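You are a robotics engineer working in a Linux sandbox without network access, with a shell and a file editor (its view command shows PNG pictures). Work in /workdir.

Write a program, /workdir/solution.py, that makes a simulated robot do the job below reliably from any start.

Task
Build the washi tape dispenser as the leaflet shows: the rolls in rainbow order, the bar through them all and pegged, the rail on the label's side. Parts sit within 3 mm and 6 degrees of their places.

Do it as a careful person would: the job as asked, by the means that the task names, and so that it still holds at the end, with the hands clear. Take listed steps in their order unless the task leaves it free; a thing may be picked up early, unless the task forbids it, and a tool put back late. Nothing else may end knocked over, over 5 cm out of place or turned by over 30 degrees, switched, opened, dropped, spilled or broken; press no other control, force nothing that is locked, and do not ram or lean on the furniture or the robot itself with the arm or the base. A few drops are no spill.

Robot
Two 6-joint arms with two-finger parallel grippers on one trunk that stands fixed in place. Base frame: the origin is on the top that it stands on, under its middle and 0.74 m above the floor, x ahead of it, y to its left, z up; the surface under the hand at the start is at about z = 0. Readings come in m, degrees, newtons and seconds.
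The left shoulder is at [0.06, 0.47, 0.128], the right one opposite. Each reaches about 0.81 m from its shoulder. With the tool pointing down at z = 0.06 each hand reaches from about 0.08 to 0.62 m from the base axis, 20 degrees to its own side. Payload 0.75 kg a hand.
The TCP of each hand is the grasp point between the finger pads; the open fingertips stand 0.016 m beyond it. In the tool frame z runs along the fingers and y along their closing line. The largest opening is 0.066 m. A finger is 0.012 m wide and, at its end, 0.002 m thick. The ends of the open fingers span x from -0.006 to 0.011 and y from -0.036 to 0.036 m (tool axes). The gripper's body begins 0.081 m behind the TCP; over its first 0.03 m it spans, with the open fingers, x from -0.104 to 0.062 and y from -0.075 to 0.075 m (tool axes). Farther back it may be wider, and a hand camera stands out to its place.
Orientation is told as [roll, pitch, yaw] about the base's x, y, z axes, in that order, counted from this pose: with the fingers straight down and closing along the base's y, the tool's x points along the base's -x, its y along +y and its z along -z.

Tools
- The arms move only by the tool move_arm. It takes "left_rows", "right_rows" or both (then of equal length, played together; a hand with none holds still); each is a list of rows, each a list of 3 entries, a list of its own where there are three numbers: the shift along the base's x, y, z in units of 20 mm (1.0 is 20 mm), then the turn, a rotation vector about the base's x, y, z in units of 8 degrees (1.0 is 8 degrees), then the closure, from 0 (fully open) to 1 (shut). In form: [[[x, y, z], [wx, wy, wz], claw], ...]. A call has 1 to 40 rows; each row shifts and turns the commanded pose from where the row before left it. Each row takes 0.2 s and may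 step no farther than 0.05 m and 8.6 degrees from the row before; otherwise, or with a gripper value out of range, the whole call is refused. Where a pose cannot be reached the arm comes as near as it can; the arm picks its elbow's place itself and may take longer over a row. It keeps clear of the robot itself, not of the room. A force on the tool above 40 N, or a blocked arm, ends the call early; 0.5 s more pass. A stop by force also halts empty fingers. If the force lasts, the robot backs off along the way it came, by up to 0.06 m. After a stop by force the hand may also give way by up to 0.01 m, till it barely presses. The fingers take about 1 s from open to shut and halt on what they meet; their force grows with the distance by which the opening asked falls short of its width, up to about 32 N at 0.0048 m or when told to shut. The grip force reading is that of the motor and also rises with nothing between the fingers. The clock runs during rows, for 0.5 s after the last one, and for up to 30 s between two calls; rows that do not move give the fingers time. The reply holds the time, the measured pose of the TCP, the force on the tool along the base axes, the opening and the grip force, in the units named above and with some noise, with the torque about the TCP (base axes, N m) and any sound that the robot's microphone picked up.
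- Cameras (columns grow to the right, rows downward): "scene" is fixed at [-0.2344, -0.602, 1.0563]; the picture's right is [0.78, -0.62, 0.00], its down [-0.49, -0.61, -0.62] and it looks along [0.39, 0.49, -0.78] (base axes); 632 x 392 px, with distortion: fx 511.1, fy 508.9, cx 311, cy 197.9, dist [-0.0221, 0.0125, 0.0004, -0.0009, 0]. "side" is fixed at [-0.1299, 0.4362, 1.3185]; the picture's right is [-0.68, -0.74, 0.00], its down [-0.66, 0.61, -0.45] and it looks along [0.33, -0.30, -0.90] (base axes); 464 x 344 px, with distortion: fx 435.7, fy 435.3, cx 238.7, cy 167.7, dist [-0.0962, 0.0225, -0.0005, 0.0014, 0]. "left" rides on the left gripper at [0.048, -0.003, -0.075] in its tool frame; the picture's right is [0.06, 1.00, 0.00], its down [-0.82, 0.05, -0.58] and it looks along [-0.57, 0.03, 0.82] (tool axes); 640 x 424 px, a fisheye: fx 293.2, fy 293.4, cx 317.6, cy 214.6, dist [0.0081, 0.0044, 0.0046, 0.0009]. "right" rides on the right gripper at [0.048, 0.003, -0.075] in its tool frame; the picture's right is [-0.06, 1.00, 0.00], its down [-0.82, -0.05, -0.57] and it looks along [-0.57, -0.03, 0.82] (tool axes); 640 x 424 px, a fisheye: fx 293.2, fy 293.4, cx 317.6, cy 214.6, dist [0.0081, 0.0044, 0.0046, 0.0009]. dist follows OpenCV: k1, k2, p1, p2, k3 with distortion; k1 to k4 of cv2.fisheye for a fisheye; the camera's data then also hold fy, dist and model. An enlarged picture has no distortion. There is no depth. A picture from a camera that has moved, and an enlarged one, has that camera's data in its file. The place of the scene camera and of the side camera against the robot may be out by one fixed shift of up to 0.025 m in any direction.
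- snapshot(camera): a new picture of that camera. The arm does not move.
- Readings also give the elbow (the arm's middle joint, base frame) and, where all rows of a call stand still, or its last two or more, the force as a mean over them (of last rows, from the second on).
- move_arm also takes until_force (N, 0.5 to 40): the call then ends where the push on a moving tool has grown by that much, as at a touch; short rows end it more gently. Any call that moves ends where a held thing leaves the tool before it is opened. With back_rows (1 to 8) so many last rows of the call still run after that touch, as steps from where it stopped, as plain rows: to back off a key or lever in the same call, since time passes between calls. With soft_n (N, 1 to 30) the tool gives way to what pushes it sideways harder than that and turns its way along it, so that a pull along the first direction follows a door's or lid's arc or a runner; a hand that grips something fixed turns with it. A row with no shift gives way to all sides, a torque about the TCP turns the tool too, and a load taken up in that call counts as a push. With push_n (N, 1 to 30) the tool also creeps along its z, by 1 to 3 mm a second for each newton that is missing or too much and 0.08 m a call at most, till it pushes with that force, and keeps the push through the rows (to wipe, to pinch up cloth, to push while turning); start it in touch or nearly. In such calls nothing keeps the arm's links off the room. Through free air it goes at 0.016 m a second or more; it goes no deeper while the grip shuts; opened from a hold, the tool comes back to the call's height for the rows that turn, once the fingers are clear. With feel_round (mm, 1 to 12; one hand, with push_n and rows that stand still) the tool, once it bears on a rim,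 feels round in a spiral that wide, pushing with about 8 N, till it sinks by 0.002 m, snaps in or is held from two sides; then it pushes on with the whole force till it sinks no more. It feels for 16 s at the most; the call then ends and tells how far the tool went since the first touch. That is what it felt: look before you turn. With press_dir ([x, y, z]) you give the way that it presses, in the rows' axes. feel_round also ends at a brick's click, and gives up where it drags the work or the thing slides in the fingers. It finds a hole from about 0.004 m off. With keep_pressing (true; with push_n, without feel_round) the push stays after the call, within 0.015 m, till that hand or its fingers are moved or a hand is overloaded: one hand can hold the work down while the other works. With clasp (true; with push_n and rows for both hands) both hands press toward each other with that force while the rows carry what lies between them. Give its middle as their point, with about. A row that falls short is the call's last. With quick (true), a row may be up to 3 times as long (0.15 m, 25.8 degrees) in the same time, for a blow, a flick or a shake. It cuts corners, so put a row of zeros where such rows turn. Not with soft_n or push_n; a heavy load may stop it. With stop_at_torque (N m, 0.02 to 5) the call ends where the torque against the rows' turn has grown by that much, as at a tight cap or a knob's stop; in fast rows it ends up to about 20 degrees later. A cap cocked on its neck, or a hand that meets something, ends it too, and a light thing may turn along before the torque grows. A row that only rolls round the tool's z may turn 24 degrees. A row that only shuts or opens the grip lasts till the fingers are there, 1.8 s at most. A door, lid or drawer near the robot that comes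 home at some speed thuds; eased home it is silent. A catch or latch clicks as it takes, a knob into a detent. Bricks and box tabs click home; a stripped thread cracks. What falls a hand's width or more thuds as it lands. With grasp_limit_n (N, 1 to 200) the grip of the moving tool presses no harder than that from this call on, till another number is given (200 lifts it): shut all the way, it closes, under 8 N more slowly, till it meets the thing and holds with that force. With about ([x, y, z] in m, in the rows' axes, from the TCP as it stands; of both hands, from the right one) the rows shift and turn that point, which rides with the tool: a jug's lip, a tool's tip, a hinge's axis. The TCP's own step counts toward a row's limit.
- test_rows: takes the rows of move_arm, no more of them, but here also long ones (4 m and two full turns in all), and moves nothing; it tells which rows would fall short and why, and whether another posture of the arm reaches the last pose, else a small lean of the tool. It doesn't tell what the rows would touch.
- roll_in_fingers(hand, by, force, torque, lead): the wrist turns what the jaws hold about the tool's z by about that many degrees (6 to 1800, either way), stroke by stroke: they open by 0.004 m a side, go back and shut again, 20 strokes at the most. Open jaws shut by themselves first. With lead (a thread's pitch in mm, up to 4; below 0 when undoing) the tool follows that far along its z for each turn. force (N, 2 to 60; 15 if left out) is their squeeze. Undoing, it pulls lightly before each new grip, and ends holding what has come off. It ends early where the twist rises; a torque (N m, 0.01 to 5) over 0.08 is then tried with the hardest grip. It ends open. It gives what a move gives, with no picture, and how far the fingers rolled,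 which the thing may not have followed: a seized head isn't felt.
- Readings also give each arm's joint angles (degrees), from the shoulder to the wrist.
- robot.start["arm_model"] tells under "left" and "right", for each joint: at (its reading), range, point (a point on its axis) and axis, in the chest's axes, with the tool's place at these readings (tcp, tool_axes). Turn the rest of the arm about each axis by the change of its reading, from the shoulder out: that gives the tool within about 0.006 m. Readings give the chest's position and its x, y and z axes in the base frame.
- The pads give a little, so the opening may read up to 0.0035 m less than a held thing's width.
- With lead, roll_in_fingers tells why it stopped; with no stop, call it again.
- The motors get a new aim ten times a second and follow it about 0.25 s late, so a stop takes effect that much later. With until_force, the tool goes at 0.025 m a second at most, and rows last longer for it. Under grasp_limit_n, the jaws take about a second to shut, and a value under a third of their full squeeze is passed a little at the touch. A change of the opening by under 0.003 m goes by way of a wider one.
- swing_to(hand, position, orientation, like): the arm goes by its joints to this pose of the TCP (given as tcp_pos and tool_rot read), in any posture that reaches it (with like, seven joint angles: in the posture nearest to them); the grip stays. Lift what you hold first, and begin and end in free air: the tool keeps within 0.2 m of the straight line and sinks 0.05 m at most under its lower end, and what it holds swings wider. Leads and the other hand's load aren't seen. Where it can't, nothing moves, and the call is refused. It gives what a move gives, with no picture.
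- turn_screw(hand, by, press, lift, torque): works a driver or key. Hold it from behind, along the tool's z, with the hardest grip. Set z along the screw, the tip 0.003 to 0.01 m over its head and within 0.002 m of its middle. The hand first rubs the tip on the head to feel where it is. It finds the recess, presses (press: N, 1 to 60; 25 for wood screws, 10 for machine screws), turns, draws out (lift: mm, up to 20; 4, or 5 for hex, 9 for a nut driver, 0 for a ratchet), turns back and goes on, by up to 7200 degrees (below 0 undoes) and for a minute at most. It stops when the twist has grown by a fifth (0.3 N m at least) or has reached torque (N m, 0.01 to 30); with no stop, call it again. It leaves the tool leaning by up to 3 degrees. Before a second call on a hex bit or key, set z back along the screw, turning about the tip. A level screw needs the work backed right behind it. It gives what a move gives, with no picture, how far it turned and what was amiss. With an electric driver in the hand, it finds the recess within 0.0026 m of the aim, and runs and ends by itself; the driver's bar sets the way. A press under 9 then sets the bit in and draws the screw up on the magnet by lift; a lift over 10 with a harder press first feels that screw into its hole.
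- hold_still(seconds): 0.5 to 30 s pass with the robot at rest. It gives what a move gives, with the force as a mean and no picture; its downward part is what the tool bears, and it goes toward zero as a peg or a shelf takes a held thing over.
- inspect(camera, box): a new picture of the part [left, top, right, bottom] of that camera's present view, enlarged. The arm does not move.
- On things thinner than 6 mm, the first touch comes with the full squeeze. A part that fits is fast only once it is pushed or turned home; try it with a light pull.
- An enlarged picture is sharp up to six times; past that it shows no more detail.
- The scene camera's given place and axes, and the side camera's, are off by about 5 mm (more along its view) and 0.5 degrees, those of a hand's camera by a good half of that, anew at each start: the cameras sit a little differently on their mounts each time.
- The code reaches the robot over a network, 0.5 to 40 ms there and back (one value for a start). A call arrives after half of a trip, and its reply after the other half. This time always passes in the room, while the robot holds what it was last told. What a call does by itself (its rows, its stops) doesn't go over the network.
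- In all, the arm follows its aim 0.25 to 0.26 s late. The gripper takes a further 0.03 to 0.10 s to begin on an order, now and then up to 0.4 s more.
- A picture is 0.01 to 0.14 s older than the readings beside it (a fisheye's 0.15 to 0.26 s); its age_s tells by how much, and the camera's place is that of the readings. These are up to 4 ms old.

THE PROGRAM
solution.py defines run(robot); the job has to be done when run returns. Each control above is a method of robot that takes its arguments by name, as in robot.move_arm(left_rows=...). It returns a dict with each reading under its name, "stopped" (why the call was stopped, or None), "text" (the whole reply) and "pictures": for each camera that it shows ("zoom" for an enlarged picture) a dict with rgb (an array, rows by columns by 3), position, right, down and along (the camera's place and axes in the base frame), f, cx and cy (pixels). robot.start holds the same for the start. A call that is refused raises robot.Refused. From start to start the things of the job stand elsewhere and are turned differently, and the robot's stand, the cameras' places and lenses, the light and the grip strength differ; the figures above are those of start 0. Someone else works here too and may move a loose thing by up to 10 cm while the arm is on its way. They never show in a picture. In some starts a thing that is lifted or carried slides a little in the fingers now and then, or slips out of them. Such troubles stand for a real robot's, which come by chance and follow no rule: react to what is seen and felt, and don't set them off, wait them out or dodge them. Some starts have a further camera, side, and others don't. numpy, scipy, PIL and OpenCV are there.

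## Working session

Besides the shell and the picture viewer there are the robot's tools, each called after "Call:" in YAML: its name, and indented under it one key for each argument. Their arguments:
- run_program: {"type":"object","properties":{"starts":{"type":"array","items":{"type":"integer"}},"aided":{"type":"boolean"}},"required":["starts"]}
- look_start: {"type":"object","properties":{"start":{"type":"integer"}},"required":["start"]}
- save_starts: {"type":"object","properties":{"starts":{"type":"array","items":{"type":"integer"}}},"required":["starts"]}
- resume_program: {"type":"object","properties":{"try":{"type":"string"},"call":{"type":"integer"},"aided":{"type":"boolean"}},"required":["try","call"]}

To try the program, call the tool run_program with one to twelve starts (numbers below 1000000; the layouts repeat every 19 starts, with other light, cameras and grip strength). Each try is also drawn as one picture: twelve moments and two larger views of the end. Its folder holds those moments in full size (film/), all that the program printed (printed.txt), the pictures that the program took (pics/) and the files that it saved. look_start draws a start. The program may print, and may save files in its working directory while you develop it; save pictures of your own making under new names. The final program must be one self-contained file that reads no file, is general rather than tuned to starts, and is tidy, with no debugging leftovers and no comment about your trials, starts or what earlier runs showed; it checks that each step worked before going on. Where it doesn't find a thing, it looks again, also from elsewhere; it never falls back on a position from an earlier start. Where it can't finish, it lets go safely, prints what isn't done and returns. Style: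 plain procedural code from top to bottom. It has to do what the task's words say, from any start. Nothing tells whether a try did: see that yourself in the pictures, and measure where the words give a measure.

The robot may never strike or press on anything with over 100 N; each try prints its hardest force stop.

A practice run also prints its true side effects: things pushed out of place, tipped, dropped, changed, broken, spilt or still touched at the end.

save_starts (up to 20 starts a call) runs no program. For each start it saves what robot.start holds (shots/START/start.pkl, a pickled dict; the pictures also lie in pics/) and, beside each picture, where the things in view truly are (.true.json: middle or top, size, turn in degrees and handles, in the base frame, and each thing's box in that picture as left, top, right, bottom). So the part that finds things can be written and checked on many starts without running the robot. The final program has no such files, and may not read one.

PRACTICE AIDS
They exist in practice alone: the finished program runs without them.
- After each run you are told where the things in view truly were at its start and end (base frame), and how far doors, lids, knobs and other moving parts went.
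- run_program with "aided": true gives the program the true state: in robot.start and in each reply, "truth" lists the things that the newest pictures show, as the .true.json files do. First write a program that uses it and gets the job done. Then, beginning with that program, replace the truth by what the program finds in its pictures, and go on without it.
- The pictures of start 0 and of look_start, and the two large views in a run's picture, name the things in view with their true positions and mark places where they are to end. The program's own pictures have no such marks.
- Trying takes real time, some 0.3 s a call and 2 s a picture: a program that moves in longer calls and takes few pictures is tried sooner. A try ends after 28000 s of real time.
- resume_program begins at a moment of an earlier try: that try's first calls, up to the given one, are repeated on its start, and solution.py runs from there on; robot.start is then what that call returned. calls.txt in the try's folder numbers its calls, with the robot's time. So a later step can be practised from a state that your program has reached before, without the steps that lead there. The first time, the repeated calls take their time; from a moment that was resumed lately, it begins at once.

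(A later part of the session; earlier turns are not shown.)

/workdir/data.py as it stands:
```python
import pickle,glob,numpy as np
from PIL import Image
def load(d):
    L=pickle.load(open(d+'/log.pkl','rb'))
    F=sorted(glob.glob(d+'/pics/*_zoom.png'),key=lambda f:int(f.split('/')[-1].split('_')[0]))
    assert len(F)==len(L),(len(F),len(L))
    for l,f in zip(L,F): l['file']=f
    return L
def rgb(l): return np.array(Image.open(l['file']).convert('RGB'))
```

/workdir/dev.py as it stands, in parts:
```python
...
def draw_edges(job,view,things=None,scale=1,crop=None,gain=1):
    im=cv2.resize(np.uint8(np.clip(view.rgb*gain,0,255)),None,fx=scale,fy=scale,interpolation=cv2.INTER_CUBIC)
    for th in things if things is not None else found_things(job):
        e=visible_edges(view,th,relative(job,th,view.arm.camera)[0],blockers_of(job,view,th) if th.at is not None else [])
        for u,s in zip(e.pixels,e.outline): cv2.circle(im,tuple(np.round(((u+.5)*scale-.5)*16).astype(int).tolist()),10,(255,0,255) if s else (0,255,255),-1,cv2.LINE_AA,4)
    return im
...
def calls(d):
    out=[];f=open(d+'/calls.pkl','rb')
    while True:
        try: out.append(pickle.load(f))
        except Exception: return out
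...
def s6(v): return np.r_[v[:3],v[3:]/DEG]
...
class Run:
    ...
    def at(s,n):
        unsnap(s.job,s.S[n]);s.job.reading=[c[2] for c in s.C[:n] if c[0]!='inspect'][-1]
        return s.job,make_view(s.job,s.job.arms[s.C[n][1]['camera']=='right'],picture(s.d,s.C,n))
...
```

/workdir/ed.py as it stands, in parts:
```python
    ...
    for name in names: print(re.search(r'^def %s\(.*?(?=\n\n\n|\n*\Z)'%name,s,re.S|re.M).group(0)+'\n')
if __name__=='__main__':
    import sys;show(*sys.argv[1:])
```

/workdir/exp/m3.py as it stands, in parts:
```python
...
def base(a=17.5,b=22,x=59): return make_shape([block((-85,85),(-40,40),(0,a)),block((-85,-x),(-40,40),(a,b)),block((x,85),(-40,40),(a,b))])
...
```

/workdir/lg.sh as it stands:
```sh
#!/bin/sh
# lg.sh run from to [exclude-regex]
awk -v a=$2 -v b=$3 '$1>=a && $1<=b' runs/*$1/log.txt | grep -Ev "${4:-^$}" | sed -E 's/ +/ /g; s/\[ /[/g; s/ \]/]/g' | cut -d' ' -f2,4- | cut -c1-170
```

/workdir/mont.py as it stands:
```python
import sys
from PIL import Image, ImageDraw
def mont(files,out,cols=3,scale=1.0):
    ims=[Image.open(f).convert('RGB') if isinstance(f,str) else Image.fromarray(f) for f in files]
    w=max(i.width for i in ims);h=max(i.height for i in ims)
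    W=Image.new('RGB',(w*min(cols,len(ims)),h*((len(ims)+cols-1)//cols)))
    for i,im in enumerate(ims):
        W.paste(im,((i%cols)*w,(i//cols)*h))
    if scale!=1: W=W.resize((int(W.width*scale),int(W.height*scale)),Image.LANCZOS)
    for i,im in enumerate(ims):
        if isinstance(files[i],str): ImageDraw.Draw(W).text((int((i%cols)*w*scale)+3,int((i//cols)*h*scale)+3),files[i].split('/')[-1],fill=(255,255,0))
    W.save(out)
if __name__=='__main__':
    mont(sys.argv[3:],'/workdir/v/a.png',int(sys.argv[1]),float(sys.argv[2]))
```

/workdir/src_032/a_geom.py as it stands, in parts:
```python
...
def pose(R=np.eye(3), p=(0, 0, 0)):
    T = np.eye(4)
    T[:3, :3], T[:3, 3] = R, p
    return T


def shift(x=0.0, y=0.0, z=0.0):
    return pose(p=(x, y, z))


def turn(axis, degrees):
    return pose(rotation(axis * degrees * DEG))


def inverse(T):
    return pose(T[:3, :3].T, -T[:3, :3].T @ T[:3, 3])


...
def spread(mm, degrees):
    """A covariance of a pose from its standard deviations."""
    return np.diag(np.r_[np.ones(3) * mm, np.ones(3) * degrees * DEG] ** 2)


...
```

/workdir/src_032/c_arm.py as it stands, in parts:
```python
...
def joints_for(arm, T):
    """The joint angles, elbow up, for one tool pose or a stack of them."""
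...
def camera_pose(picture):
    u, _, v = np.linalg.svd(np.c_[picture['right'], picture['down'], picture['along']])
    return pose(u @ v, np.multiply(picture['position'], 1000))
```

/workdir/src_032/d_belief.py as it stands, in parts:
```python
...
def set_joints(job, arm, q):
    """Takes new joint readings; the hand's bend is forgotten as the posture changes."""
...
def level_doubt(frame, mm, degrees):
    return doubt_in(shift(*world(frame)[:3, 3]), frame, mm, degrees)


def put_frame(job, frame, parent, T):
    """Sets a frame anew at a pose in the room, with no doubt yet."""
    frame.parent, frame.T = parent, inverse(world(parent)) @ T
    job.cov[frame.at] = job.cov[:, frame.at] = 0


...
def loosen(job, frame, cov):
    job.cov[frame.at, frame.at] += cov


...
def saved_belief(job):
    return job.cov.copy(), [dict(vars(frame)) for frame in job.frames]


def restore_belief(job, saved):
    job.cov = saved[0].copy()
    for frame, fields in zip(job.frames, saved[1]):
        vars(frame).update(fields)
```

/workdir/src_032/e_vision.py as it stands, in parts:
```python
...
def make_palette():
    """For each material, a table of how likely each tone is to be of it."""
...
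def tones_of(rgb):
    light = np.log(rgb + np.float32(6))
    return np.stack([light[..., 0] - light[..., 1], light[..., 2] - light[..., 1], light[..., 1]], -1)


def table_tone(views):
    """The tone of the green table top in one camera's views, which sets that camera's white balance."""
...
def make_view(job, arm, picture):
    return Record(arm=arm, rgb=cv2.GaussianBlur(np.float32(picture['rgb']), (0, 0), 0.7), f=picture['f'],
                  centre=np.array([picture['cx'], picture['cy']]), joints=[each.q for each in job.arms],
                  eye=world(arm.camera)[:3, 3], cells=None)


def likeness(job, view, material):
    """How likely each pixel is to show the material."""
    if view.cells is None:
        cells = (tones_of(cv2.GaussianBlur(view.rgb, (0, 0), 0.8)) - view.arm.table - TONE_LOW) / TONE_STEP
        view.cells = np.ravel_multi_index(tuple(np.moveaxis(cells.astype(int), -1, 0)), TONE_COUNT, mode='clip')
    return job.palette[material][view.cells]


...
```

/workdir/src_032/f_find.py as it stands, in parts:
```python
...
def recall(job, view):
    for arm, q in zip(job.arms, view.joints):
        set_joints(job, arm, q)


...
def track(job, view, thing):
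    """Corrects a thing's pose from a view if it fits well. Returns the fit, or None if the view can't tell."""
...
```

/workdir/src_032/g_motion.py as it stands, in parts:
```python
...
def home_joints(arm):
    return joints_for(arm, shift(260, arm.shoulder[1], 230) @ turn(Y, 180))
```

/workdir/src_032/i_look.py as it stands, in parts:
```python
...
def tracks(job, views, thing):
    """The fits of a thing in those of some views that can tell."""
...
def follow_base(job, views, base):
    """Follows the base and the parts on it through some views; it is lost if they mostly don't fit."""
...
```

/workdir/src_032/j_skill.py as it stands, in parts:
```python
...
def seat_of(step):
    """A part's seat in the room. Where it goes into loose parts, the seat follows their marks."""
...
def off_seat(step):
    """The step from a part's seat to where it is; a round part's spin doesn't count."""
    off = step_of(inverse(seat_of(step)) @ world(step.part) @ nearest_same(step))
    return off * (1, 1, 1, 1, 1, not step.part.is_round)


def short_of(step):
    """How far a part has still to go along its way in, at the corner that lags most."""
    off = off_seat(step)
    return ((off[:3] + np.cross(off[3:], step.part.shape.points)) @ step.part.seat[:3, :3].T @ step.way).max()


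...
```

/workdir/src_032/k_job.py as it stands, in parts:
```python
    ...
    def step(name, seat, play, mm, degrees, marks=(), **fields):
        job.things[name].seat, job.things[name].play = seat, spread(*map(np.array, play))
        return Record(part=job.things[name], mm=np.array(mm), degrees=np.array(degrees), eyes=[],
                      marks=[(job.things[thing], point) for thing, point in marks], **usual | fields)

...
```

```bash
cd /workdir && python3 ed.py is_sure viewpoint take_reading choose_twin grip_doubt; grep -n "RAIL" src/*.py; ./lg.sh 033_start205 780 870 'see (.* roll|.*peg|bar|base|.*cheek)' | cut -c1-170
```

```text
def is_sure(part, fits):
    """Whether some fit is beyond doubt. A peg needs a closer one, as its head looks much alike however it lies."""
    return any(is_good(fit) and fit.support > (0.77 if part.shape is PEG else 0.63) for fit in fits)

def viewpoint(job, arms, points, sides, distance, tried=(), busy=(), screens=()):
    """One of the arms and a posture from which its camera sees the points well: from about that distance, from
    one of the wished sides but none that an eye has tried, clear of the busy bodies and past the screens,
    which stand for the other hand where it is going to be. None if there is none."""
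    cameras, offsets, rated = shift(*points.mean(0)) @ VIEWPOINTS, VIEWPOINTS[:, :3, 3], []
    wish = (np.abs(np.linalg.norm(offsets, axis=1) - distance) / 110
            - 4 * (unit(offsets) @ unit(np.array(sides)).T).max(1)
            + sum(3 * (unit(offsets) @ unit(eye - points.mean(0)) > 0.85) for eye in tried))
    for arm in arms:
        other = other_arm(job, arm)
        others = surroundings(job, arm) + [*busy]
        hiding = obstacles(job, other.held) + (screens or body_of(other, other.q))
        q = joints_to(arm, cameras @ inverse(arm.camera.T))
        costs = wish + posture_costs(q) + 0.2 * np.abs(q - arm.q).max(1)
        clear = (k for k in cheapest(costs, 1200) if room_for(body_of(arm, q[k]), others) > 28)
        for k in itertools.islice(clear, 60):
            back = inverse(cameras[k])
            blockers = [(shape, back @ T, 4 if shape is PALM else -0.5) for shape, T in hiding]
            seen = unblocked(apply(back, points), blockers) & (apply(back, points) @ (0, 1, 0.85) > 0)
            rated.append(Record(cost=costs[k] - 8 * seen.mean(), arm=arm, q=q[k]))
    rated.sort(key=lambda each: each.cost)
    return next((each for each in rated[:3] + rated[3::4] if route(job, each.arm, each.q)), None)

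def take_reading(job, reading):
    job.reading = reading
    for arm in job.arms:
        set_joints(job, arm, joints_for(arm, read_pose(reading, arm.side)))
        arm.width = 1000 * reading[arm.side + '_gripper_width']

def choose_twin(job, views, thing):
    """Settles which way round a nearly symmetric thing lies. Says whether that is sure."""
    votes = np.r_[8.0 * thing.top_only, np.zeros(len(thing.twins))]
    for view in views if thing.twins else []:
        recall(job, view)
        if is_good(track(job, view, thing)):
            fits = rival_fits(job, view, thing)
            if all(fits):
                votes += [fit.evidence for fit in fits]
    turn_over(job, thing, [shift(), *thing.twins][np.argmax(votes)])
    return len(votes) < 3 or np.ptp(np.sort(votes)[-2:]) > 15

def grip_doubt(arm, thing, mm, degrees):
    """A doubt about the axes of the pads. No view tells how a thing leans of which only the top counts,
    so that is taken to lie flat against the pads."""
    return doubt_in(world(arm.tool) @ PADS, thing, mm, np.multiply(degrees, (0.1 if thing.top_only else 1, 1, 1)))

src/b_parts.py:26:RAIL = make_shape([block((-80, 80), (-2, 2), (-5, 10))]
src/b_parts.py:98:        RAIL, 'white', [(shift(z=16), 0.3, 1), (shift(z=2) @ turn(X, 90), 0.2, 0.2)],
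782 see rail r781:s0.81 c0.66 L228 d0.4/1.6
782 see rail l782:s0.87 c0.84 L132 d1.1/1.3
782 watch -> [0.5 -0.1 16.2 0.1 -0.2 -0.3] 
784 settle -> [-0.3 0.4 0.6 -0. 0. -0.1] 
785 slide -> [0.3 -0.4 0.5 0.1 -0.2 0.1] 
788 see rail r787:s0.79 c0.59 L229 d0.6/1.4
788 see rail l788:s0.85 c0.79 L129 d1.5/1.8
788 watch -> [2.8 0.2 2.9 0.4 3.3 0.2] 
788 tap 7.6
789 tap -> 2.3 
792 see rail r791:s0.75 c0.54 L230 d0.3/2.3
792 see rail l792:s0.86 c0.80 L129 d1.0/1.5
792 watch -> [-2.7 1.4 1.7 0.9 4.1 0.7] 
792 gives_way -> False 2 7.5 [0. 0. 0.] 
793 slide -> [0.2 1.1 0.4 0.2 0. -0.5] 
794 post_watcher -> [-93.3 -146.2 90.1] 
797 see rail r796:s0.75 c0.54 L223 d0.0/0.8
797 see rail l797:s0.68 c0.99 L152 d7.1/7.0
797 watch -> [-0.8 0.4 24.9 0.2 -5.8 -0.3] 
807 settle -> [0.7 -0.3 0.6 -2.4 1.2 0.1] 
810 see rail r809:s0.76 c0.58 L241 d1.0/2.3
810 see rail l810:s0.86 c0.98 L147 d0.4/0.1
810 watch -> [-0.4 0.5 17.5 0.1 -0.3 -0.4] 
812 settle -> [-0.4 -0.3 0.2 -0.6 0.4 -0.3] 
813 slide -> [2.1 1.4 4.6 0.6 -0.5 -0.2] 
813 tap 7.9
817 tap -> 1.5 
820 see rail r819:s0.82 c0.65 L244 d1.0/2.0
820 see rail l820:s0.93 c0.99 L147 d0.1/0.8
820 watch -> [-0.9 0.1 1.5 0.5 -2.1 -0.5] 
820 gives_way -> True 2 4.5 [0. 0. 0.] 
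821 slide -> [1.2 1.3 4. 0.5 -0.1 -0.2] 
824 see rail r823:s0.80 c0.61 L240 d0.1/1.5
824 see rail l824:s0.94 c0.98 L152 d1.1/4.0
824 watch -> [-2.4 0.4 1.3 -0.3 -1.8 -0.3] 
824 tap 3.8
824 tap -> 3.8 
827 see rail r826:s0.80 c0.58 L239 d0.0/2.8
827 see rail l827:s0.94 c0.99 L153 d0.3/2.8
827 watch -> [-2.6 0.5 1.4 -0.3 -1.9 -0.2] 
827 gives_way -> False -3 4.0 [0. 0. 0.] 
828 slide -> [-0.6 0.4 -0.1 -0.1 0.2 -0.2] 
831 see rail r830:s0.78 c0.61 L237 d0.0/2.9
831 see rail l831:s0.87 c0.99 L150 d0.6/3.1
831 watch -> [-1. -1.7 15.3 -0. -0.6 -0.1] 
835 settle -> [-0.5 0.2 -0.7 -0.4 0.4 -0.] 
838 see rail r837:s0.79 c0.58 L239 d0.0/2.1
838 see rail l838:s0.85 c0.99 L150 d0.3/2.2
838 watch -> [-0. -1.2 15.2 -0.2 -0.6 0.1] 
841 settle -> [0.1 -0.1 -0.3 -0.2 0.7 -0.2] 
842 slide -> [-0.2 -0.3 0.5 -0.1 -0. -0.1] 
845 see rail r844:s0.77 c0.54 L243 d0.1/3.9
845 see rail l845:s0.93 c0.99 L146 d0.3/1.0
845 watch -> [0.6 -0.6 2.7 0.3 2.9 0.] 
845 gives_way -> True 2 6.8 [0. -0.6 0.] 
846 slide -> [1.5 1.1 2.2 0.3 -0.6 -0.2] 
849 see rail r848:s0.82 c0.63 L249 d0.7/0.3
849 see rail l849:s0.94 c0.99 L151 d0.9/0.3
849 watch -> [-0.7 0.3 -0.7 0.4 0. -0.3] 
849 gives_way -> True -3 -0.7 [0. -0.6 0.] 
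851 slide -> [0.8 1.2 2.1 0.3 -0. 0.4] 
854 see rail r853:s0.94 c0.96 L285 d0.3/0.2
854 see rail l854:s0.94 c0.97 L281 d0.2/0.2
854 watch -> [0.3 0.3 -0.1 -0.1 -0. -0.1] 
854 mount -> DONE rail [12s]
854 look_over 
860 see rail r857:s0.93 c0.97 L315 d0.7/0.1 r860:s0.93 c0.99 L316 d0.3/0.5
860 look_over -> 
0 cheek True [-0.1 -0.1 -0.1 0.5 -0.2 0.1]
0 cheek True [-0.3 0.1 -0.1 0.5 0.3 -0.1]
0 roll True [0.1 0.3 0.3 0.3 -0.6 -0.]
0 roll True [-0.1 0.3 -0.4 0.3 0.4 -0.]
0 roll True [-0.3 0. 0.5 -0.2 0. -0.]
0 roll True [-0. 0.5 -0.1 -0.3 1.6 0.]
0 roll True [-0. 0.2 -0.2 0.2 -0.2 -0.]
0 roll True [0.1 0.3 0.5 0.6 -1.6 0.]
0 True [1.2 -0.3 0.2 -0.6 -0. -0.4]
0 peg True [-0.1 0.6 -0. 0.8 -0.1 0.]
0 peg True [0.2 -0.1 -0.2 0.7 -0.3 -0.]
0 True [0.3 0.2 0. -0.2 0. -0.1] 
860 centre_bar [np.float64(1.1), np.float64(1.4)]
860 centre_bar -> [np.float64(1.1), np.float64(1.4)] 
```

```bash
cd /workdir && python3 ed.py track is_good rival_fits set_joints recall loosen put_frame; sed -n 26,29p src/b_parts.py; sed -n 96,101p src/b_parts.py
```

```text
def track(job, view, thing):
    """Corrects a thing's pose from a view if it fits well. Returns the fit, or None if the view can't tell."""
    T, H = relative(job, thing, view.arm.camera)
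    if not in_frame(view, apply(T, thing.shape.points)).any():
        return None
    blockers, best, (usual, worst) = blockers_of(job, view, thing), None, slacks_of(job, thing)
    size = thing.shape.radius if thing.parent is None else min(thing.shape.radius, 32)
    for slack, farthest in [(usual, 80)] + [(usual, 12)] * thing.is_part + [(worst, 80)]:
        fit = fit_edges(job, view, thing, T, H @ job.cov @ H.T + slack, blockers, farthest)
        if fit is None or fit.length < max(0.8 * size, 1.3 * np.median(thing.shape.high - thing.shape.low) - 4):
            break
        fit.slack = slack
        best = fit if best is None or is_better(fit, best) else best
        if best.strain < 20 and (is_good(best) and best.support > 0.85 or best.length < 1.5 * size):
            break
    if is_good(best):
        loosen(job, thing, best.slack)
        absorb(job, H, best, thing.rough)
        if thing.seated:
            draw_to_seat(job, thing)
        return best
    return best if best is not None and best.length > 2 * thing.shape.radius else None

def is_good(fit):
    return fit is not None and fit.support > 0.55 and fit.colour > 0.22 + 1.4 * max(0.72 - fit.support, 0)

def rival_fits(job, view, thing):
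    """Fits of a thing as it is believed to lie and turned in each way that looks nearly the same."""
    T, H = relative(job, thing, view.arm.camera)
    cov, blockers = H @ job.cov @ H.T + spread(0.3, 0.2), blockers_of(job, view, thing)
    return [fit_edges(job, view, thing, T @ twin, adjoint(inverse(twin)) @ cov @ adjoint(inverse(twin)).T, blockers)
            for twin in [shift(), *thing.twins]]

def set_joints(job, arm, q):
    """Takes new joint readings; the hand's bend is forgotten as the posture changes."""
    keep = np.exp(-0.004 - np.linalg.norm(q - arm.q) / (60 * DEG))
    at, arm.q = arm.tool.at, q
    arm.tool.T = nudge(keep * step_of(arm.tool.T))
    job.cov[at] *= keep
    job.cov[:, at] *= keep
    job.cov[at, at] += (1 - keep ** 2) * BEND

def recall(job, view):
    for arm, q in zip(job.arms, view.joints):
        set_joints(job, arm, q)

def loosen(job, frame, cov):
    job.cov[frame.at, frame.at] += cov

def put_frame(job, frame, parent, T):
    """Sets a frame anew at a pose in the room, with no doubt yet."""
    frame.parent, frame.T = parent, inverse(world(parent)) @ T
    job.cov[frame.at] = job.cov[:, frame.at] = 0

RAIL = make_shape([block((-80, 80), (-2, 2), (-5, 10))]
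                  + [block(x, (-2, 2), (-10, -5)) for x in ((-80, -71), (-61.7, 61.7), (71, 80))])
BAR_REST = make_shape(
    [block((-70, 70), (-45, 45), (0, 6))]
    kinds['bar rest'] = make_kind(BAR_REST, 'dark wood', flat, twins=HALF_TURNS[2:])
    kinds['rail'] = make_kind(
        RAIL, 'white', [(shift(z=16), 0.3, 1), (shift(z=2) @ turn(X, 90), 0.2, 0.2)],
        [grip for x in (-27, 0, 27)
         for grip in grips_round(Y, (x, 0, 0), 4, 1, abs(x) / 15) + grips_round(Z, (x, 0, 0), 20, 4.7, 3)],
        same=HALF_TURNS[2:], twins=HALF_TURNS[:1], top_only=True, home='bar rest')
```

```bash
cd /workdir && python3 ed.py slacks_of is_better draw_to_seat; cat > t_205.py <<'E'
from dev import *
import json
R=Run('033_start205');nominal=[a.camera.T.copy() for a in R.job.arms]
def start():
    job,_=R.at(860);base=job.things['base']
    base.T=shift(372,-221)@turn(Z,-1)@shift(-355,251)@base.T
    loosen(job,base,level_doubt(base,(2,2,0.1),(0.1,0.1,1)))
    set_joints(job,job.arms[0],home_joints(job.arms[0]))
    return job
def view_of(job,n,a):
    j=json.load(open(f'runs/032_start205/pics/{n}_zoom.json'));arm=job.arms[a]
    U,_,V=np.linalg.svd(np.c_[j['right'],j['down'],j['along']]);T=pose(U@V,1000*np.array(j['position']))
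    set_joints(job,arm,joints_for(arm,T@inverse(nominal[a])));arm.width=18
    v=make_view(job,arm,dict(j,rgb=np.array(Image.open(f'runs/032_start205/pics/{n}_zoom.png').convert('RGB'))));v.n=n
    return v
def show(f): return '-' if f is None else 's%.2f c%.2f L%.0f ev%.0f st%.0f'%(f.support,f.colour,f.length,f.evidence,f.strain)
if __name__=='__main__':
    job=start();step=R.steps[-1];rail=step.part;base=step.base
    rail.found=False
    V=[view_of(job,n,1) for n in (887,891,894,897,900)]
    for _ in range(2): follow_base(job,V,base)
    rail.found=True;B=saved_belief(job);ims=[]
    for seated in (False,True):
      for v in V:
        restore_belief(job,B);recall(job,v);put_frame(job,rail,base,seat_of(step));rail.seated=seated
        loosen(job,rail,rail.play if seated else spread(1.5,np.degrees(1.2/rail.shape.radius)))
        f=track(job,v,rail);print(seated,v.n,show(f),s6(off_seat(step)))
        if seated: ims.append(draw_edges(job,v,[rail])[:450])
    for h in (0,3,6,9):
        restore_belief(job,B);put_frame(job,rail,base,seat_of(step)@shift(z=h));rail.seated=False;loosen(job,rail,spread(1,0.7))
        F=tracks(job,V[3:],rail);print(h,[show(f) for f in F],s6(off_seat(step)))
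    mont(ims[1:],'v/a.png',2)
E
./py t_205.py
```

```text
def slacks_of(job, thing):
    """How far a thing may have shifted unseen: as a rule, and at the worst."""
    for arm in job.arms:
        if thing.parent is arm.tool:
            return [grip_doubt(arm, thing, (0.4, 0.05, 0.4), (0.3, 0.8, 0.2)),
                    grip_doubt(arm, thing, (4, 0.3, 4), (2, 9, 2))]
    if thing.seated:
        return [0.1 * thing.play, thing.play]
    swing = np.degrees(4 / thing.shape.radius)
    if thing.parent is not None:
        return [spread(0.3, 0.1 * swing), spread(3, swing)]
    return [level_doubt(thing, (0.2, 0.2, 0.02), (0.02, 0.02, 0.12)),
            spread(5, swing) if thing.astray else level_doubt(thing, (5, 5, 0.1), (0.1, 0.1, swing))]

def is_better(fit, best):
    """Whether a fit is to be preferred to an earlier one, which stays unless it is poor or strains the belief."""
    if best.strain > 20:
        return fit.evidence > best.evidence - 0.04 * best.length and fit.support > 0.62
    least = best.support + 0.03 if is_good(best) else 0.6
    return fit.evidence > best.evidence + 0.12 * best.length and fit.support > least

def draw_to_seat(job, thing):
    """Keeps the belief in a seated part within the play of its seat."""
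    information = 0.1 * np.linalg.inv(thing.play)
    absorb(job, relative(job, thing, thing.parent)[1],
           Record(information=information, pull=information @ step_of(inverse(thing.T) @ thing.seat)))

False 887 s0.94 c0.98 L281 ev258 st4 [-2.08  0.02 -0.8   0.   -0.71 -0.13]
False 891 s0.94 c0.98 L230 ev211 st0 [-0.23 -0.07  0.21  0.    0.05 -0.16]
False 894 s0.93 c0.99 L256 ev235 st0 [-0.   -0.24 -0.01  0.01  0.06 -0.2 ]
False 897 s0.93 c0.95 L316 ev277 st11 [-1.29  1.41  1.37 -0.09 -1.31  1.78]
False 900 s0.94 c0.98 L315 ev288 st11 [ 0.07 -2.05  2.11  0.15 -0.7  -2.12]
True 887 s0.92 c0.96 L283 ev249 st1 [-0.4  -0.01 -0.02  0.02 -0.02 -0.06]
True 891 s0.94 c0.98 L230 ev211 st0 [-0.08 -0.04  0.03  0.06  0.01 -0.09]
True 894 s0.92 c0.99 L256 ev235 st0 [ 0.04 -0.08  0.01  0.13  0.01 -0.11]
True 897 s0.93 c0.96 L315 ev278 st23 [-0.98  0.67  0.19 -1.42 -0.27  1.56]
True 900 s0.94 c0.98 L315 ev288 st29 [ 0.24 -1.57  0.4   3.42 -0.22 -1.88]
0 ['s0.93 c0.95 L316 ev278 st15', 's0.94 c0.98 L314 ev288 st4'] [-0.44 -1.7   3.21  0.55 -1.53 -2.1 ]
3 ['s0.93 c0.96 L315 ev279 st12', 's0.94 c0.98 L314 ev287 st2'] [-0.76 -1.37  3.78  0.4  -1.86 -1.96]
6 ['s0.93 c0.94 L315 ev275 st10', 's0.94 c0.98 L311 ev285 st19'] [-0.72 -0.56  6.04  0.09 -3.47 -0.24]
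9 ['s0.93 c0.95 L314 ev278 st11', 's0.94 c0.98 L312 ev286 st3'] [-0.77 -0.89  5.06  0.22 -2.9  -1.42]
```

```bash
cd /workdir && python3 ed.py saved_belief restore_belief spread absorb; cat > t_down.py <<'E'
from dev import *
import t_205
def measure(job,step,views,rep=1):
    before=saved_belief(job);was=step.part.seated
    step.part.seated=False
    loosen(job,step.part,spread(4*Z+1,3*Y))
    n=0
    for view,thing in itertools.product(rep*views,[step.base,*(t for t,_ in step.marks),step.part]):
        f=tracks(job,[view],thing);n+=thing is step.part and any(map(is_good,f))
    o=s6(off_seat(step));r='%.1f(%d z%.1f p%.1f y%.1f)'%(short_of(step),n,o[2],o[4],o[1])
    restore_belief(job,before);step.part.seated=was
    return r
def go(job,steps,V):
    follow_base(job,V,steps[0].base)
    return [measure(job,s,V) for s in steps[9:]]
if sys.argv[1]=='x':
    job=t_205.start();V=[t_205.view_of(job,n,1) for n in (887,891,894,897,900)]
    follow_base(job,V[:3],job.things['base']);print(*go(job,t_205.R.steps,V[3:]))
for g in sys.argv[1:]:
  for d in sorted(glob.glob(f'runs/{g}_*')):
    R=Run(d.split('/')[-1]);ns=sorted(R.S)[-2:]
    V=[R.at(n)[1] for n in ns];job=R.job
    if not R.steps[-1].part.seated: continue
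    print(d[5:],*go(job,R.steps,V),flush=True)
E
(./py t_down.py x 031 > /tmp/a.txt 2>&1 & ./py t_down.py 024 025 > /tmp/b.txt 2>&1; wait); cat /tmp/a.txt /tmp/b.txt
```

```text
def saved_belief(job):
    return job.cov.copy(), [dict(vars(frame)) for frame in job.frames]

def restore_belief(job, saved):
    job.cov = saved[0].copy()
    for frame, fields in zip(job.frames, saved[1]):
        vars(frame).update(fields)

def spread(mm, degrees):
    """A covariance of a pose from its standard deviations."""
    return np.diag(np.r_[np.ones(3) * mm, np.ones(3) * degrees * DEG] ** 2)

def absorb(job, H, fit, rough=0):
    """Corrects the state by a measurement in information form; rough is the error that its model adds."""
    across = job.cov @ H.T
    gain = across @ np.linalg.inv(fit.information @ (H @ across + rough) + np.eye(6))
    step = gain @ fit.pull
    job.cov -= gain @ fit.information @ across.T
    job.cov = (job.cov + job.cov.T) / 2
    for frame in job.frames:
        if is_arm(frame):
            frame.offset = frame.offset + step[frame.at]
        else:
            frame.T = frame.T @ nudge(step[frame.at])

0.0(2 z-0.1 p-0.1 y-0.1) 0.0(1 z-0.0 p-0.4 y0.1) 13.9(2 z6.5 p-5.3 y-0.2)
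031_start107 -0.5(1 z-0.5 p-0.4 y-0.5) -0.1(1 z-0.2 p0.5 y-0.4) 0.1(2 z-0.1 p-0.1 y0.5)
031_start111 -0.4(1 z-0.5 p-0.1 y-0.4) 0.1(1 z0.1 p-0.7 y0.2) -0.2(2 z-0.4 p-0.1 y0.5)
031_start112 0.7(2 z0.5 p-2.2 y-0.3) -0.6(2 z-0.6 p0.2 y-0.1) 0.5(2 z0.2 p0.2 y0.5)
031_start76 0.5(2 z0.3 p1.6 y0.2) 0.1(2 z0.0 p0.5 y-0.3) 0.2(2 z0.1 p-0.1 y0.4)
031_start77 -0.0(2 z-0.2 p-1.8 y0.6) -0.2(2 z-0.3 p0.9 y-0.4) 0.5(2 z0.5 p-0.0 y-0.1)
031_start80 0.6(2 z0.4 p-1.8 y-0.7) -0.6(2 z-0.6 p0.2 y0.4) 0.1(2 z0.1 p0.0 y-0.2)
031_start81 0.1(1 z-0.0 p-0.8 y0.2) -0.1(1 z-0.2 p0.0 y-0.1) 0.1(2 z-0.1 p0.1 y-0.2)
031_start82 0.1(2 z0.1 p0.4 y0.3) -0.0(2 z-0.1 p0.9 y0.0) 0.6(2 z0.3 p0.2 y0.4)
031_start83 0.4(2 z0.3 p-0.2 y0.8) 0.2(2 z0.2 p-0.6 y0.1) 0.0(2 z-0.0 p-0.0 y0.8)
031_start85 -0.1(2 z-0.2 p-1.6 y-0.8) 0.1(2 z0.1 p0.1 y-0.4) 0.3(2 z0.2 p-0.0 y0.2)
031_start86 -0.3(2 z-0.4 p-0.3 y0.4) -0.5(2 z-0.6 p-0.6 y-0.5) 0.0(2 z-0.2 p0.2 y0.2)
031_start87 -0.2(2 z-0.4 p-0.6 y-1.1) 0.1(2 z-0.1 p1.2 y0.0) 0.5(2 z0.4 p-0.1 y-0.8)
024_start57 -0.2(2 z-0.3 p1.4 y0.4) -0.4(2 z-0.5 p0.6 y-0.7) 0.2(2 z0.1 p-0.1 y0.0)
024_start58 -0.7(1 z-0.9 p-1.5 y0.5) -0.4(1 z-0.5 p-0.4 y0.0) 0.0(2 z-0.0 p0.0 y-0.0)
024_start59 -0.7(1 z-0.8 p-1.4 y-0.6) 0.6(1 z0.5 p0.0 y-1.0) 0.3(2 z0.2 p-0.1 y-0.1)
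024_start60 0.4(2 z0.3 p-0.8 y-0.6) -0.4(2 z-0.4 p-0.3 y0.2) 0.3(2 z0.2 p0.1 y0.5)
024_start61 0.1(2 z-0.0 p-1.2 y0.3) -1.0(2 z-1.0 p-0.6 y-0.0) 0.1(2 z-0.2 p0.2 y-0.4)
024_start62 -0.2(2 z-0.3 p-1.2 y0.6) -0.7(2 z-0.8 p0.8 y-0.0) 0.7(2 z0.3 p0.3 y0.1)
024_start63 0.1(2 z0.0 p0.8 y-0.3) -0.5(2 z-0.6 p0.8 y0.1) 0.7(2 z0.1 p0.4 y0.7)
024_start66 -0.9(2 z-0.9 p-0.3 y0.2) 0.2(1 z0.2 p-0.0 y0.4) 0.6(2 z0.4 p0.2 y0.5)
024_start67 0.1(2 z-0.0 p-0.4 y-0.2) -0.5(2 z-0.6 p-0.6 y-1.0) 0.1(2 z-0.1 p0.1 y0.8)
024_start69 0.2(1 z0.1 p0.4 y0.1) 0.4(1 z0.3 p0.7 y-0.2) 0.3(2 z0.1 p0.2 y0.7)
024_start73 0.4(1 z0.4 p0.6 y-0.2) -0.3(1 z-0.4 p0.0 y-0.5) -0.0(2 z-0.2 p-0.1 y-0.1)
024_start74 0.0(1 z-0.0 p-0.2 y-0.1) -0.6(1 z-0.7 p-0.4 y-0.1) -0.0(2 z-0.1 p-0.1 y-0.1)
025_start64 -0.2(2 z-0.3 p-0.6 y-0.4) 0.0(2 z-0.2 p-0.5 y0.2) 0.1(2 z-0.1 p0.1 y0.5)
025_start65 0.2(1 z0.0 p-1.3 y0.6) -0.2(1 z-0.2 p-0.3 y-0.2) -0.2(2 z-0.3 p-0.1 y-0.0)
025_start68 -0.8(1 z-1.1 p-1.1 y-0.4) -0.1(2 z-0.2 p0.2 y0.1) 0.4(2 z0.3 p-0.0 y0.4)
025_start70 1.1(1 z0.9 p1.4 y0.1) -4.6(1 z-4.6 p0.2 y-0.7) -0.2(2 z-0.4 p-0.1 y-0.3)
025_start71 0.1(2 z0.0 p-0.8 y-0.4) -0.3(2 z-0.4 p-0.9 y-0.4) -0.3(2 z-0.6 p0.2 y0.6)
025_start72 1.0(2 z0.8 p-0.7 y1.0) -0.7(2 z-0.7 p-0.2 y0.5) 0.5(2 z0.2 p0.2 y0.0)
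025_start75 0.3(2 z0.2 p-0.1 y0.3) -0.3(1 z-0.3 p0.3 y0.0) 0.6(2 z0.5 p-0.1 y0.2)
025_start78 0.6(1 z0.6 p-0.0 y0.1) -0.0(1 z-0.1 p-0.8 y-0.5) -0.1(2 z-0.2 p0.0 y-0.2)
025_start79 0.6(2 z0.5 p-0.3 y0.2) -0.4(2 z-0.6 p0.3 y-0.2) 0.1(2 z-0.0 p0.1 y0.1)
025_start88 -0.1(2 z-0.2 p0.2 y-0.6) -0.3(1 z-0.5 p1.2 y0.4) 0.0(2 z-0.1 p-0.1 y-0.3)
025_start92 -0.1(1 z-0.2 p0.8 y0.2) 0.0(1 z-0.1 p-0.5 y-0.2) 0.1(2 z-0.2 p-0.2 y0.2)
```

```bash
cd /workdir && cat > pv.py <<'E'
# pv.py run t0 t1 [every] [size]: montage of the program's pictures between two robot times
import sys,glob
from PIL import Image,ImageDraw
d=glob.glob(f'/workdir/runs/*{sys.argv[1]}')[-1];t0,t1=map(float,sys.argv[2:4]);ev=int((sys.argv+['1'])[4]);S=int((sys.argv+['200','200'])[5])
I=[(int(l.split()[0]),float(l.split()[1])) for l in open(d+'/calls.txt') if l.split()[-1]=='inspect']
F=sorted(glob.glob(d+'/pics/*_zoom.png'),key=lambda f:int(f.split('/')[-1].split('_')[0]))
P=[(c,t,f) for (c,t),f in zip(I,F) if t0<=t<=t1][::ev];n=1600//S
W=Image.new('RGB',(n*S,S*((len(P)+n-1)//n)))
for k,(c,t,f) in enumerate(P):
    W.paste(Image.open(f).resize((S,S)),(k%n*S,k//n*S));ImageDraw.Draw(W).text((k%n*S+2,k//n*S+2),f'{c} {t:.0f}s p{f.split("/")[-1][:-9]}',fill=(255,255,0))
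W.save('/workdir/v/a.png');print(len(P))
E
./py pv.py 032_start205 640 790 1 200
```

```text
40
```

View /workdir/v/a.png

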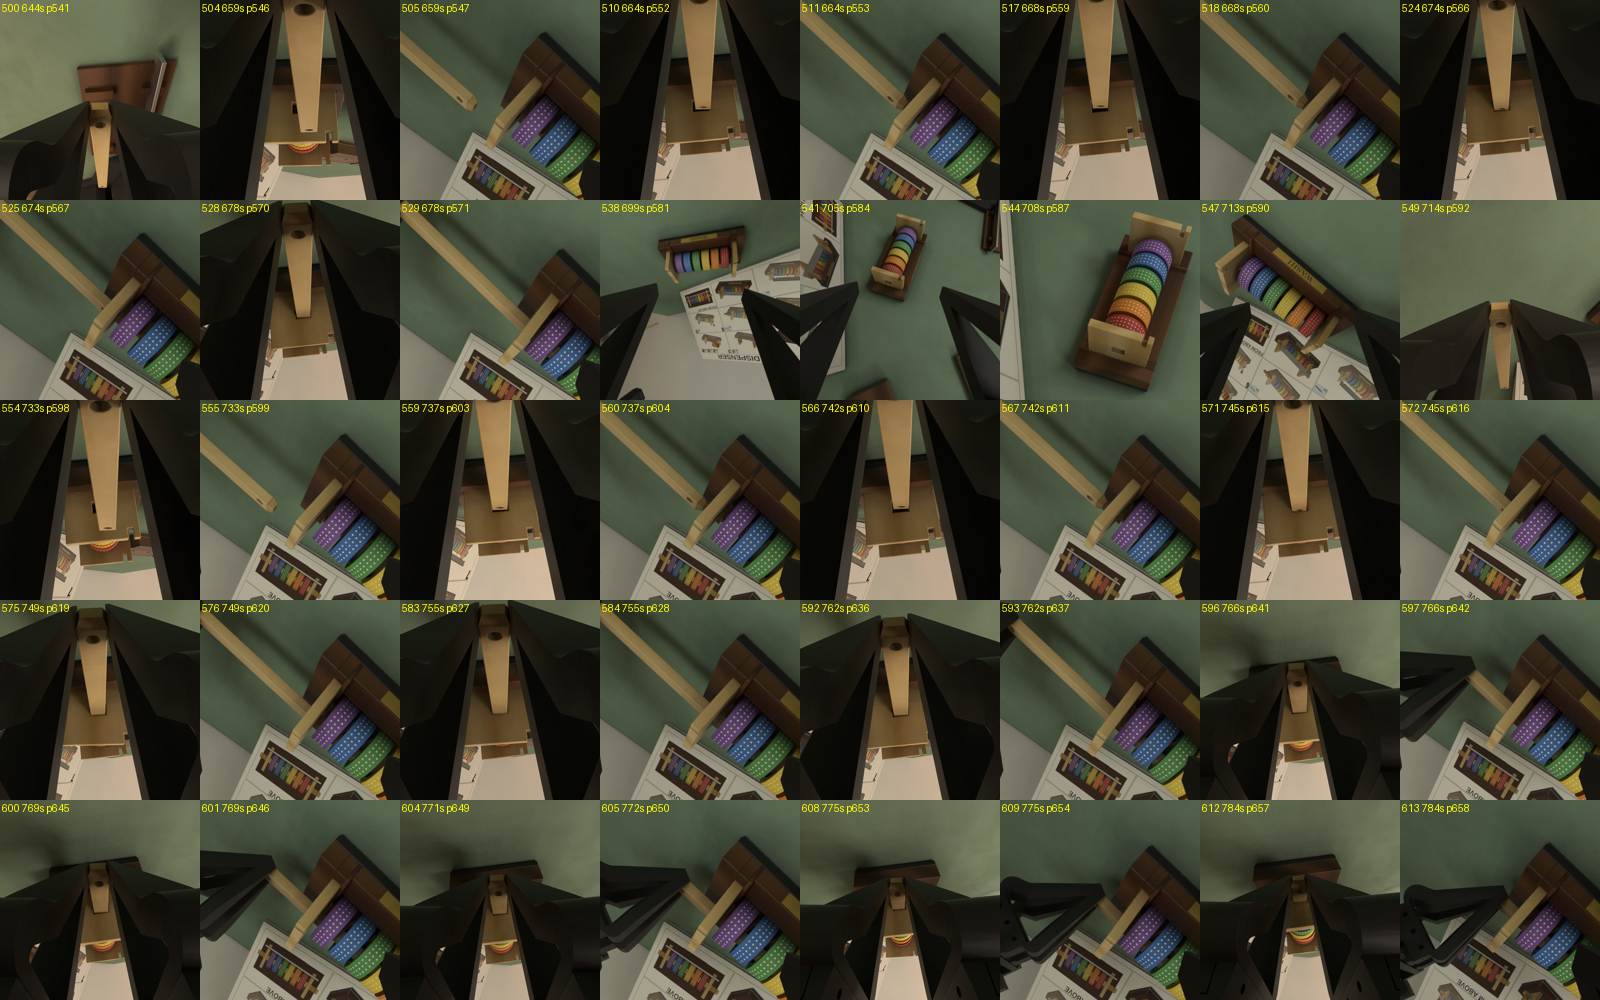

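```bash
cd /workdir && ./py pv.py 032_start208 470 700 1 160
```

```text
52
```

View /workdir/v/a.png

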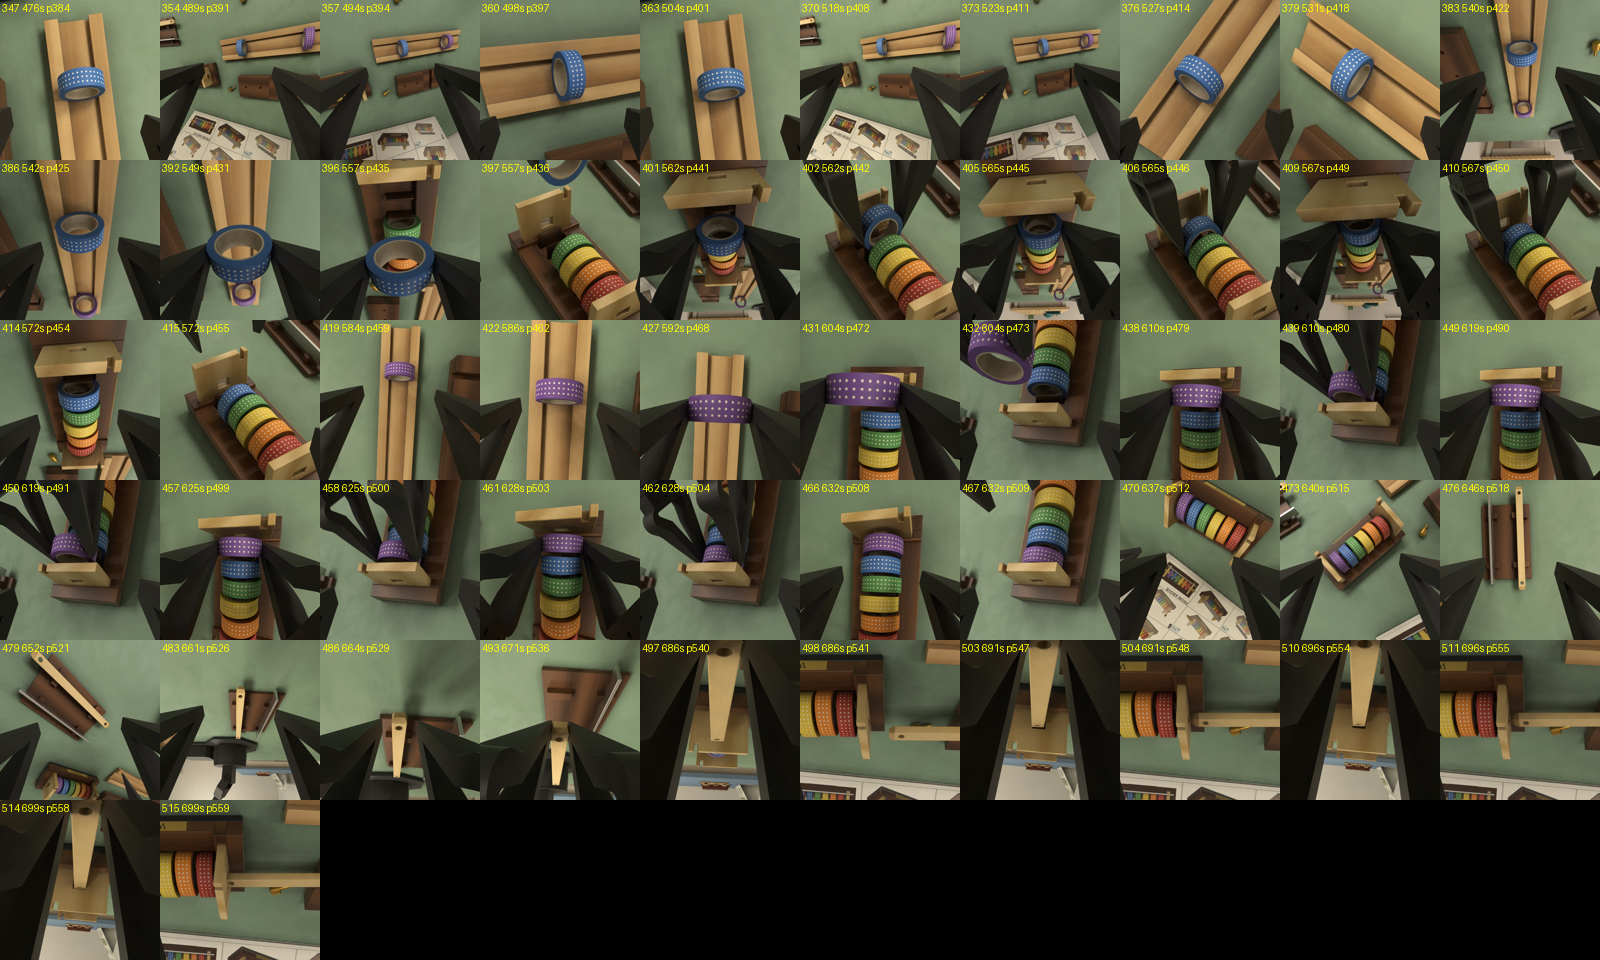

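```bash
cd /workdir && grep -n -A14 "^MATERIALS" src/b_parts.py; cat > t_blue.py <<'E'
from dev import *
d='runs/032_start208';F=sorted(glob.glob(d+'/pics/*_zoom.png'),key=lambda f:int(f.split('/')[-1].split('_')[0]))
def V(f): return Record(rgb=cv2.GaussianBlur(np.float32(Image.open(f).convert('RGB')),(0,0),0.7),cells=None)
tabs=[table_tone([V(f) for f in F[k:16:2]]) for k in (0,1)];print(tabs)
job=Record(palette=make_palette());ims=[]
import json
for n in (384,397,401,414):
    print(n,json.load(open(f'{d}/pics/{n}_zoom.json'))['position'])
    for k in (0,):
        v=V(f'{d}/pics/{n}_zoom.png');v.arm=Record(table=tabs[k]);L=likeness(job,v,'blue')
        t=tones_of(v.rgb)-tabs[k];m=(t[...,1]>0.3)&(t[...,0]<-0.1)
        print(' ',k,m.sum(),np.percentile(t[m],[10,50,90],axis=0).T.round(2).tolist(),L[m].mean())
    ims+=[np.uint8(v.rgb)[170:490,160:480],np.uint8(np.dstack([L]*3)*255)[170:490,160:480]]
mont(ims,'v/a.png',4)
E
./py t_blue.py
```

```text
39:MATERIALS = {
40-    'table': ((0, 0, -0.15), (0.04, 0.045, 0.4)),
41-    'black': ((0.13, 0.15, -1.5), (0.07, 0.08, 0.5)),
42-    'white': ((0.17, 0.13, 0.3), (0.06, 0.06, 0.35)),
43-    'dark wood': ((0.44, -0.08, -0.98), (0.13, 0.12, 0.42)),
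44-    'light wood': ((0.32, -0.18, 0.05), (0.07, 0.08, 0.4)),
45-    'brass': ((0.37, -0.65, -0.15), (0.12, 0.3, 0.5)),
46-    'red': ((0.94, 0.01, -0.6), (0.18, 0.1, 0.45)),
47-    'orange': ((0.6, -0.54, -0.15), (0.11, 0.19, 0.42)),
48-    'yellow': ((0.3, -0.66, 0.13), (0.06, 0.2, 0.42)),
49-    'green': ((-0.23, -0.32, -0.08), (0.12, 0.11, 0.45)),
50-    'blue': ((-0.19, 0.52, -0.3), (0.17, 0.15, 0.45)),
51-    'violet': ((0.44, 0.6, -0.52), (0.1, 0.17, 0.45)),
52-}
53-
[array([-0.11, -0.27,  4.93], dtype=float32), array([-0.12, -0.23,  4.89], dtype=float32)]
384 [0.2732, 0.1359, 0.2147]
  0 12663 [[-0.27, -0.21, -0.13], [0.49, 0.56, 0.6], [-0.67, -0.15, 0.03]] 0.9940982
397 [0.2444, -0.0086, 0.2076]
  0 13077 [[-0.29, -0.23, -0.15], [0.54, 0.6, 0.64], [-0.83, -0.34, -0.18]] 0.99318504
401 [0.273, 0.1352, 0.2129]
  0 12916 [[-0.28, -0.21, -0.13], [0.49, 0.56, 0.6], [-0.76, -0.23, -0.06]] 0.9943915
414 [0.2458, 0.0043, 0.2014]
  0 14370 [[-0.29, -0.23, -0.15], [0.54, 0.6, 0.64], [-0.73, -0.24, -0.1]] 0.99391234
```

View /workdir/v/a.png

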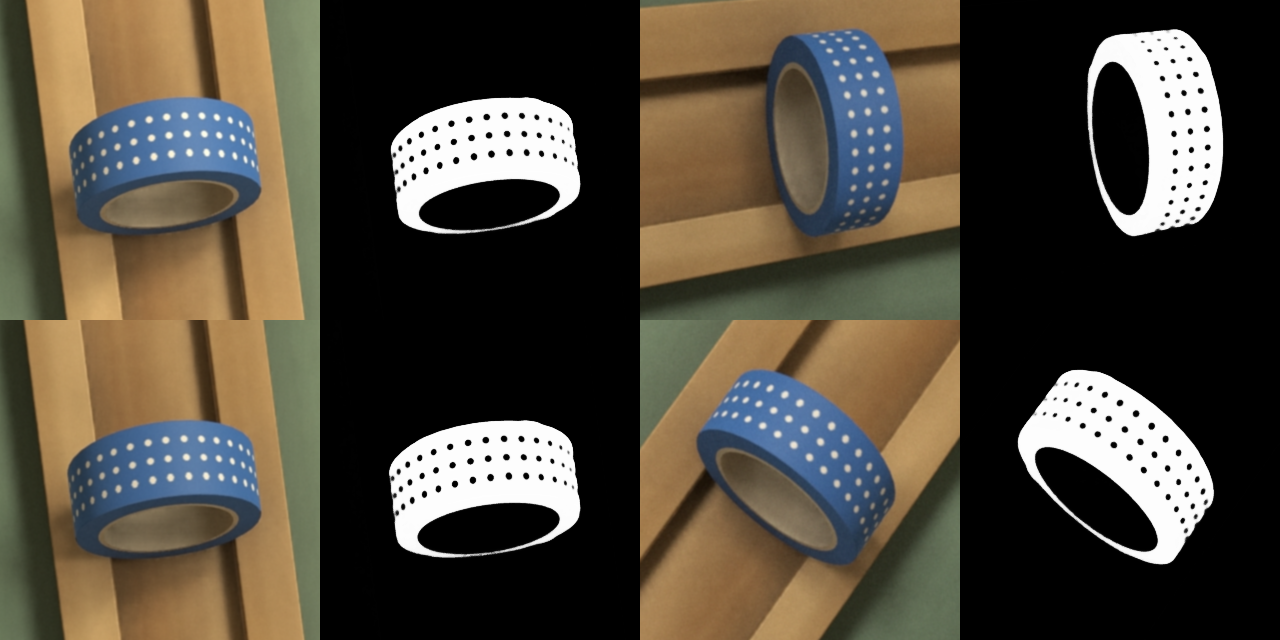

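```bash
cd /workdir && grep -n "^def " src/f_find.py | cut -c1-110; sed -n '/^def find(/,/^def find_leaflet/p' src/f_find.py | head -60; ./py pv.py 032_start208 425 530 1 320
```

```text
5:def take_view(job, arm, half=0.55, middle=None):
18:def recall(job, view):
23:def is_good(fit):
27:def is_sure(part, fits):
32:def slacks_of(job, thing):
47:def is_better(fit, best):
55:def draw_to_seat(job, thing):
62:def track(job, view, thing):
86:def seat_camera(job, view):
98:def rival_fits(job, view, thing):
106:def turn_over(job, thing, twin):
114:def choose_twin(job, views, thing):
130:def on_table(view, image, beyond):
140:def covered_by(view, bodies, margin):
154:def stencil(thing, T, eye):
174:def best_place(flat, box, thing, T, eye):
186:def guesses(job, view, thing):
211:def assume(job, views, thing, guess):
239:def odds_of(job, thing, guess):
246:def find(job, views, thing):
272:def find_leaflet(job, views):
def find(job, views, thing):
    """Looks for a thing in some views and enters it into the filter. True if it was found."""
    tries = []
    for view in views:
        recall(job, view)
        tries += [guess for guess in guesses(job, view, thing) if guess.score > 0.3]
    tries = sorted(tries, key=lambda guess: -guess.score * odds_of(job, thing, guess))
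    tries = tries[:3 + (2 + thing.astray) * len(thing.rests)]
    if thing.astray:
        tries += [Record(T=T, view=view, rest=thing.rests[0], outline=min(2 * thing.shape.radius, 50))
                  for T in (world(thing), world(job.things['base']) @ thing.seat) for view in views]
    before = best = saved_belief(job)
    most = thing.shape.radius / 2
    for guess in tries:
        evidence = odds_of(job, thing, guess) * assume(job, views, thing, guess)
        if evidence > most:
            most, best = evidence, saved_belief(job)
        restore_belief(job, before)
    restore_belief(job, best)
    thing.found, thing.known = best is not before, False
    if thing.found:
        choose_twin(job, views, thing)
    take_reading(job, job.reading)
    return thing.found


def find_leaflet(job, views):
19
```

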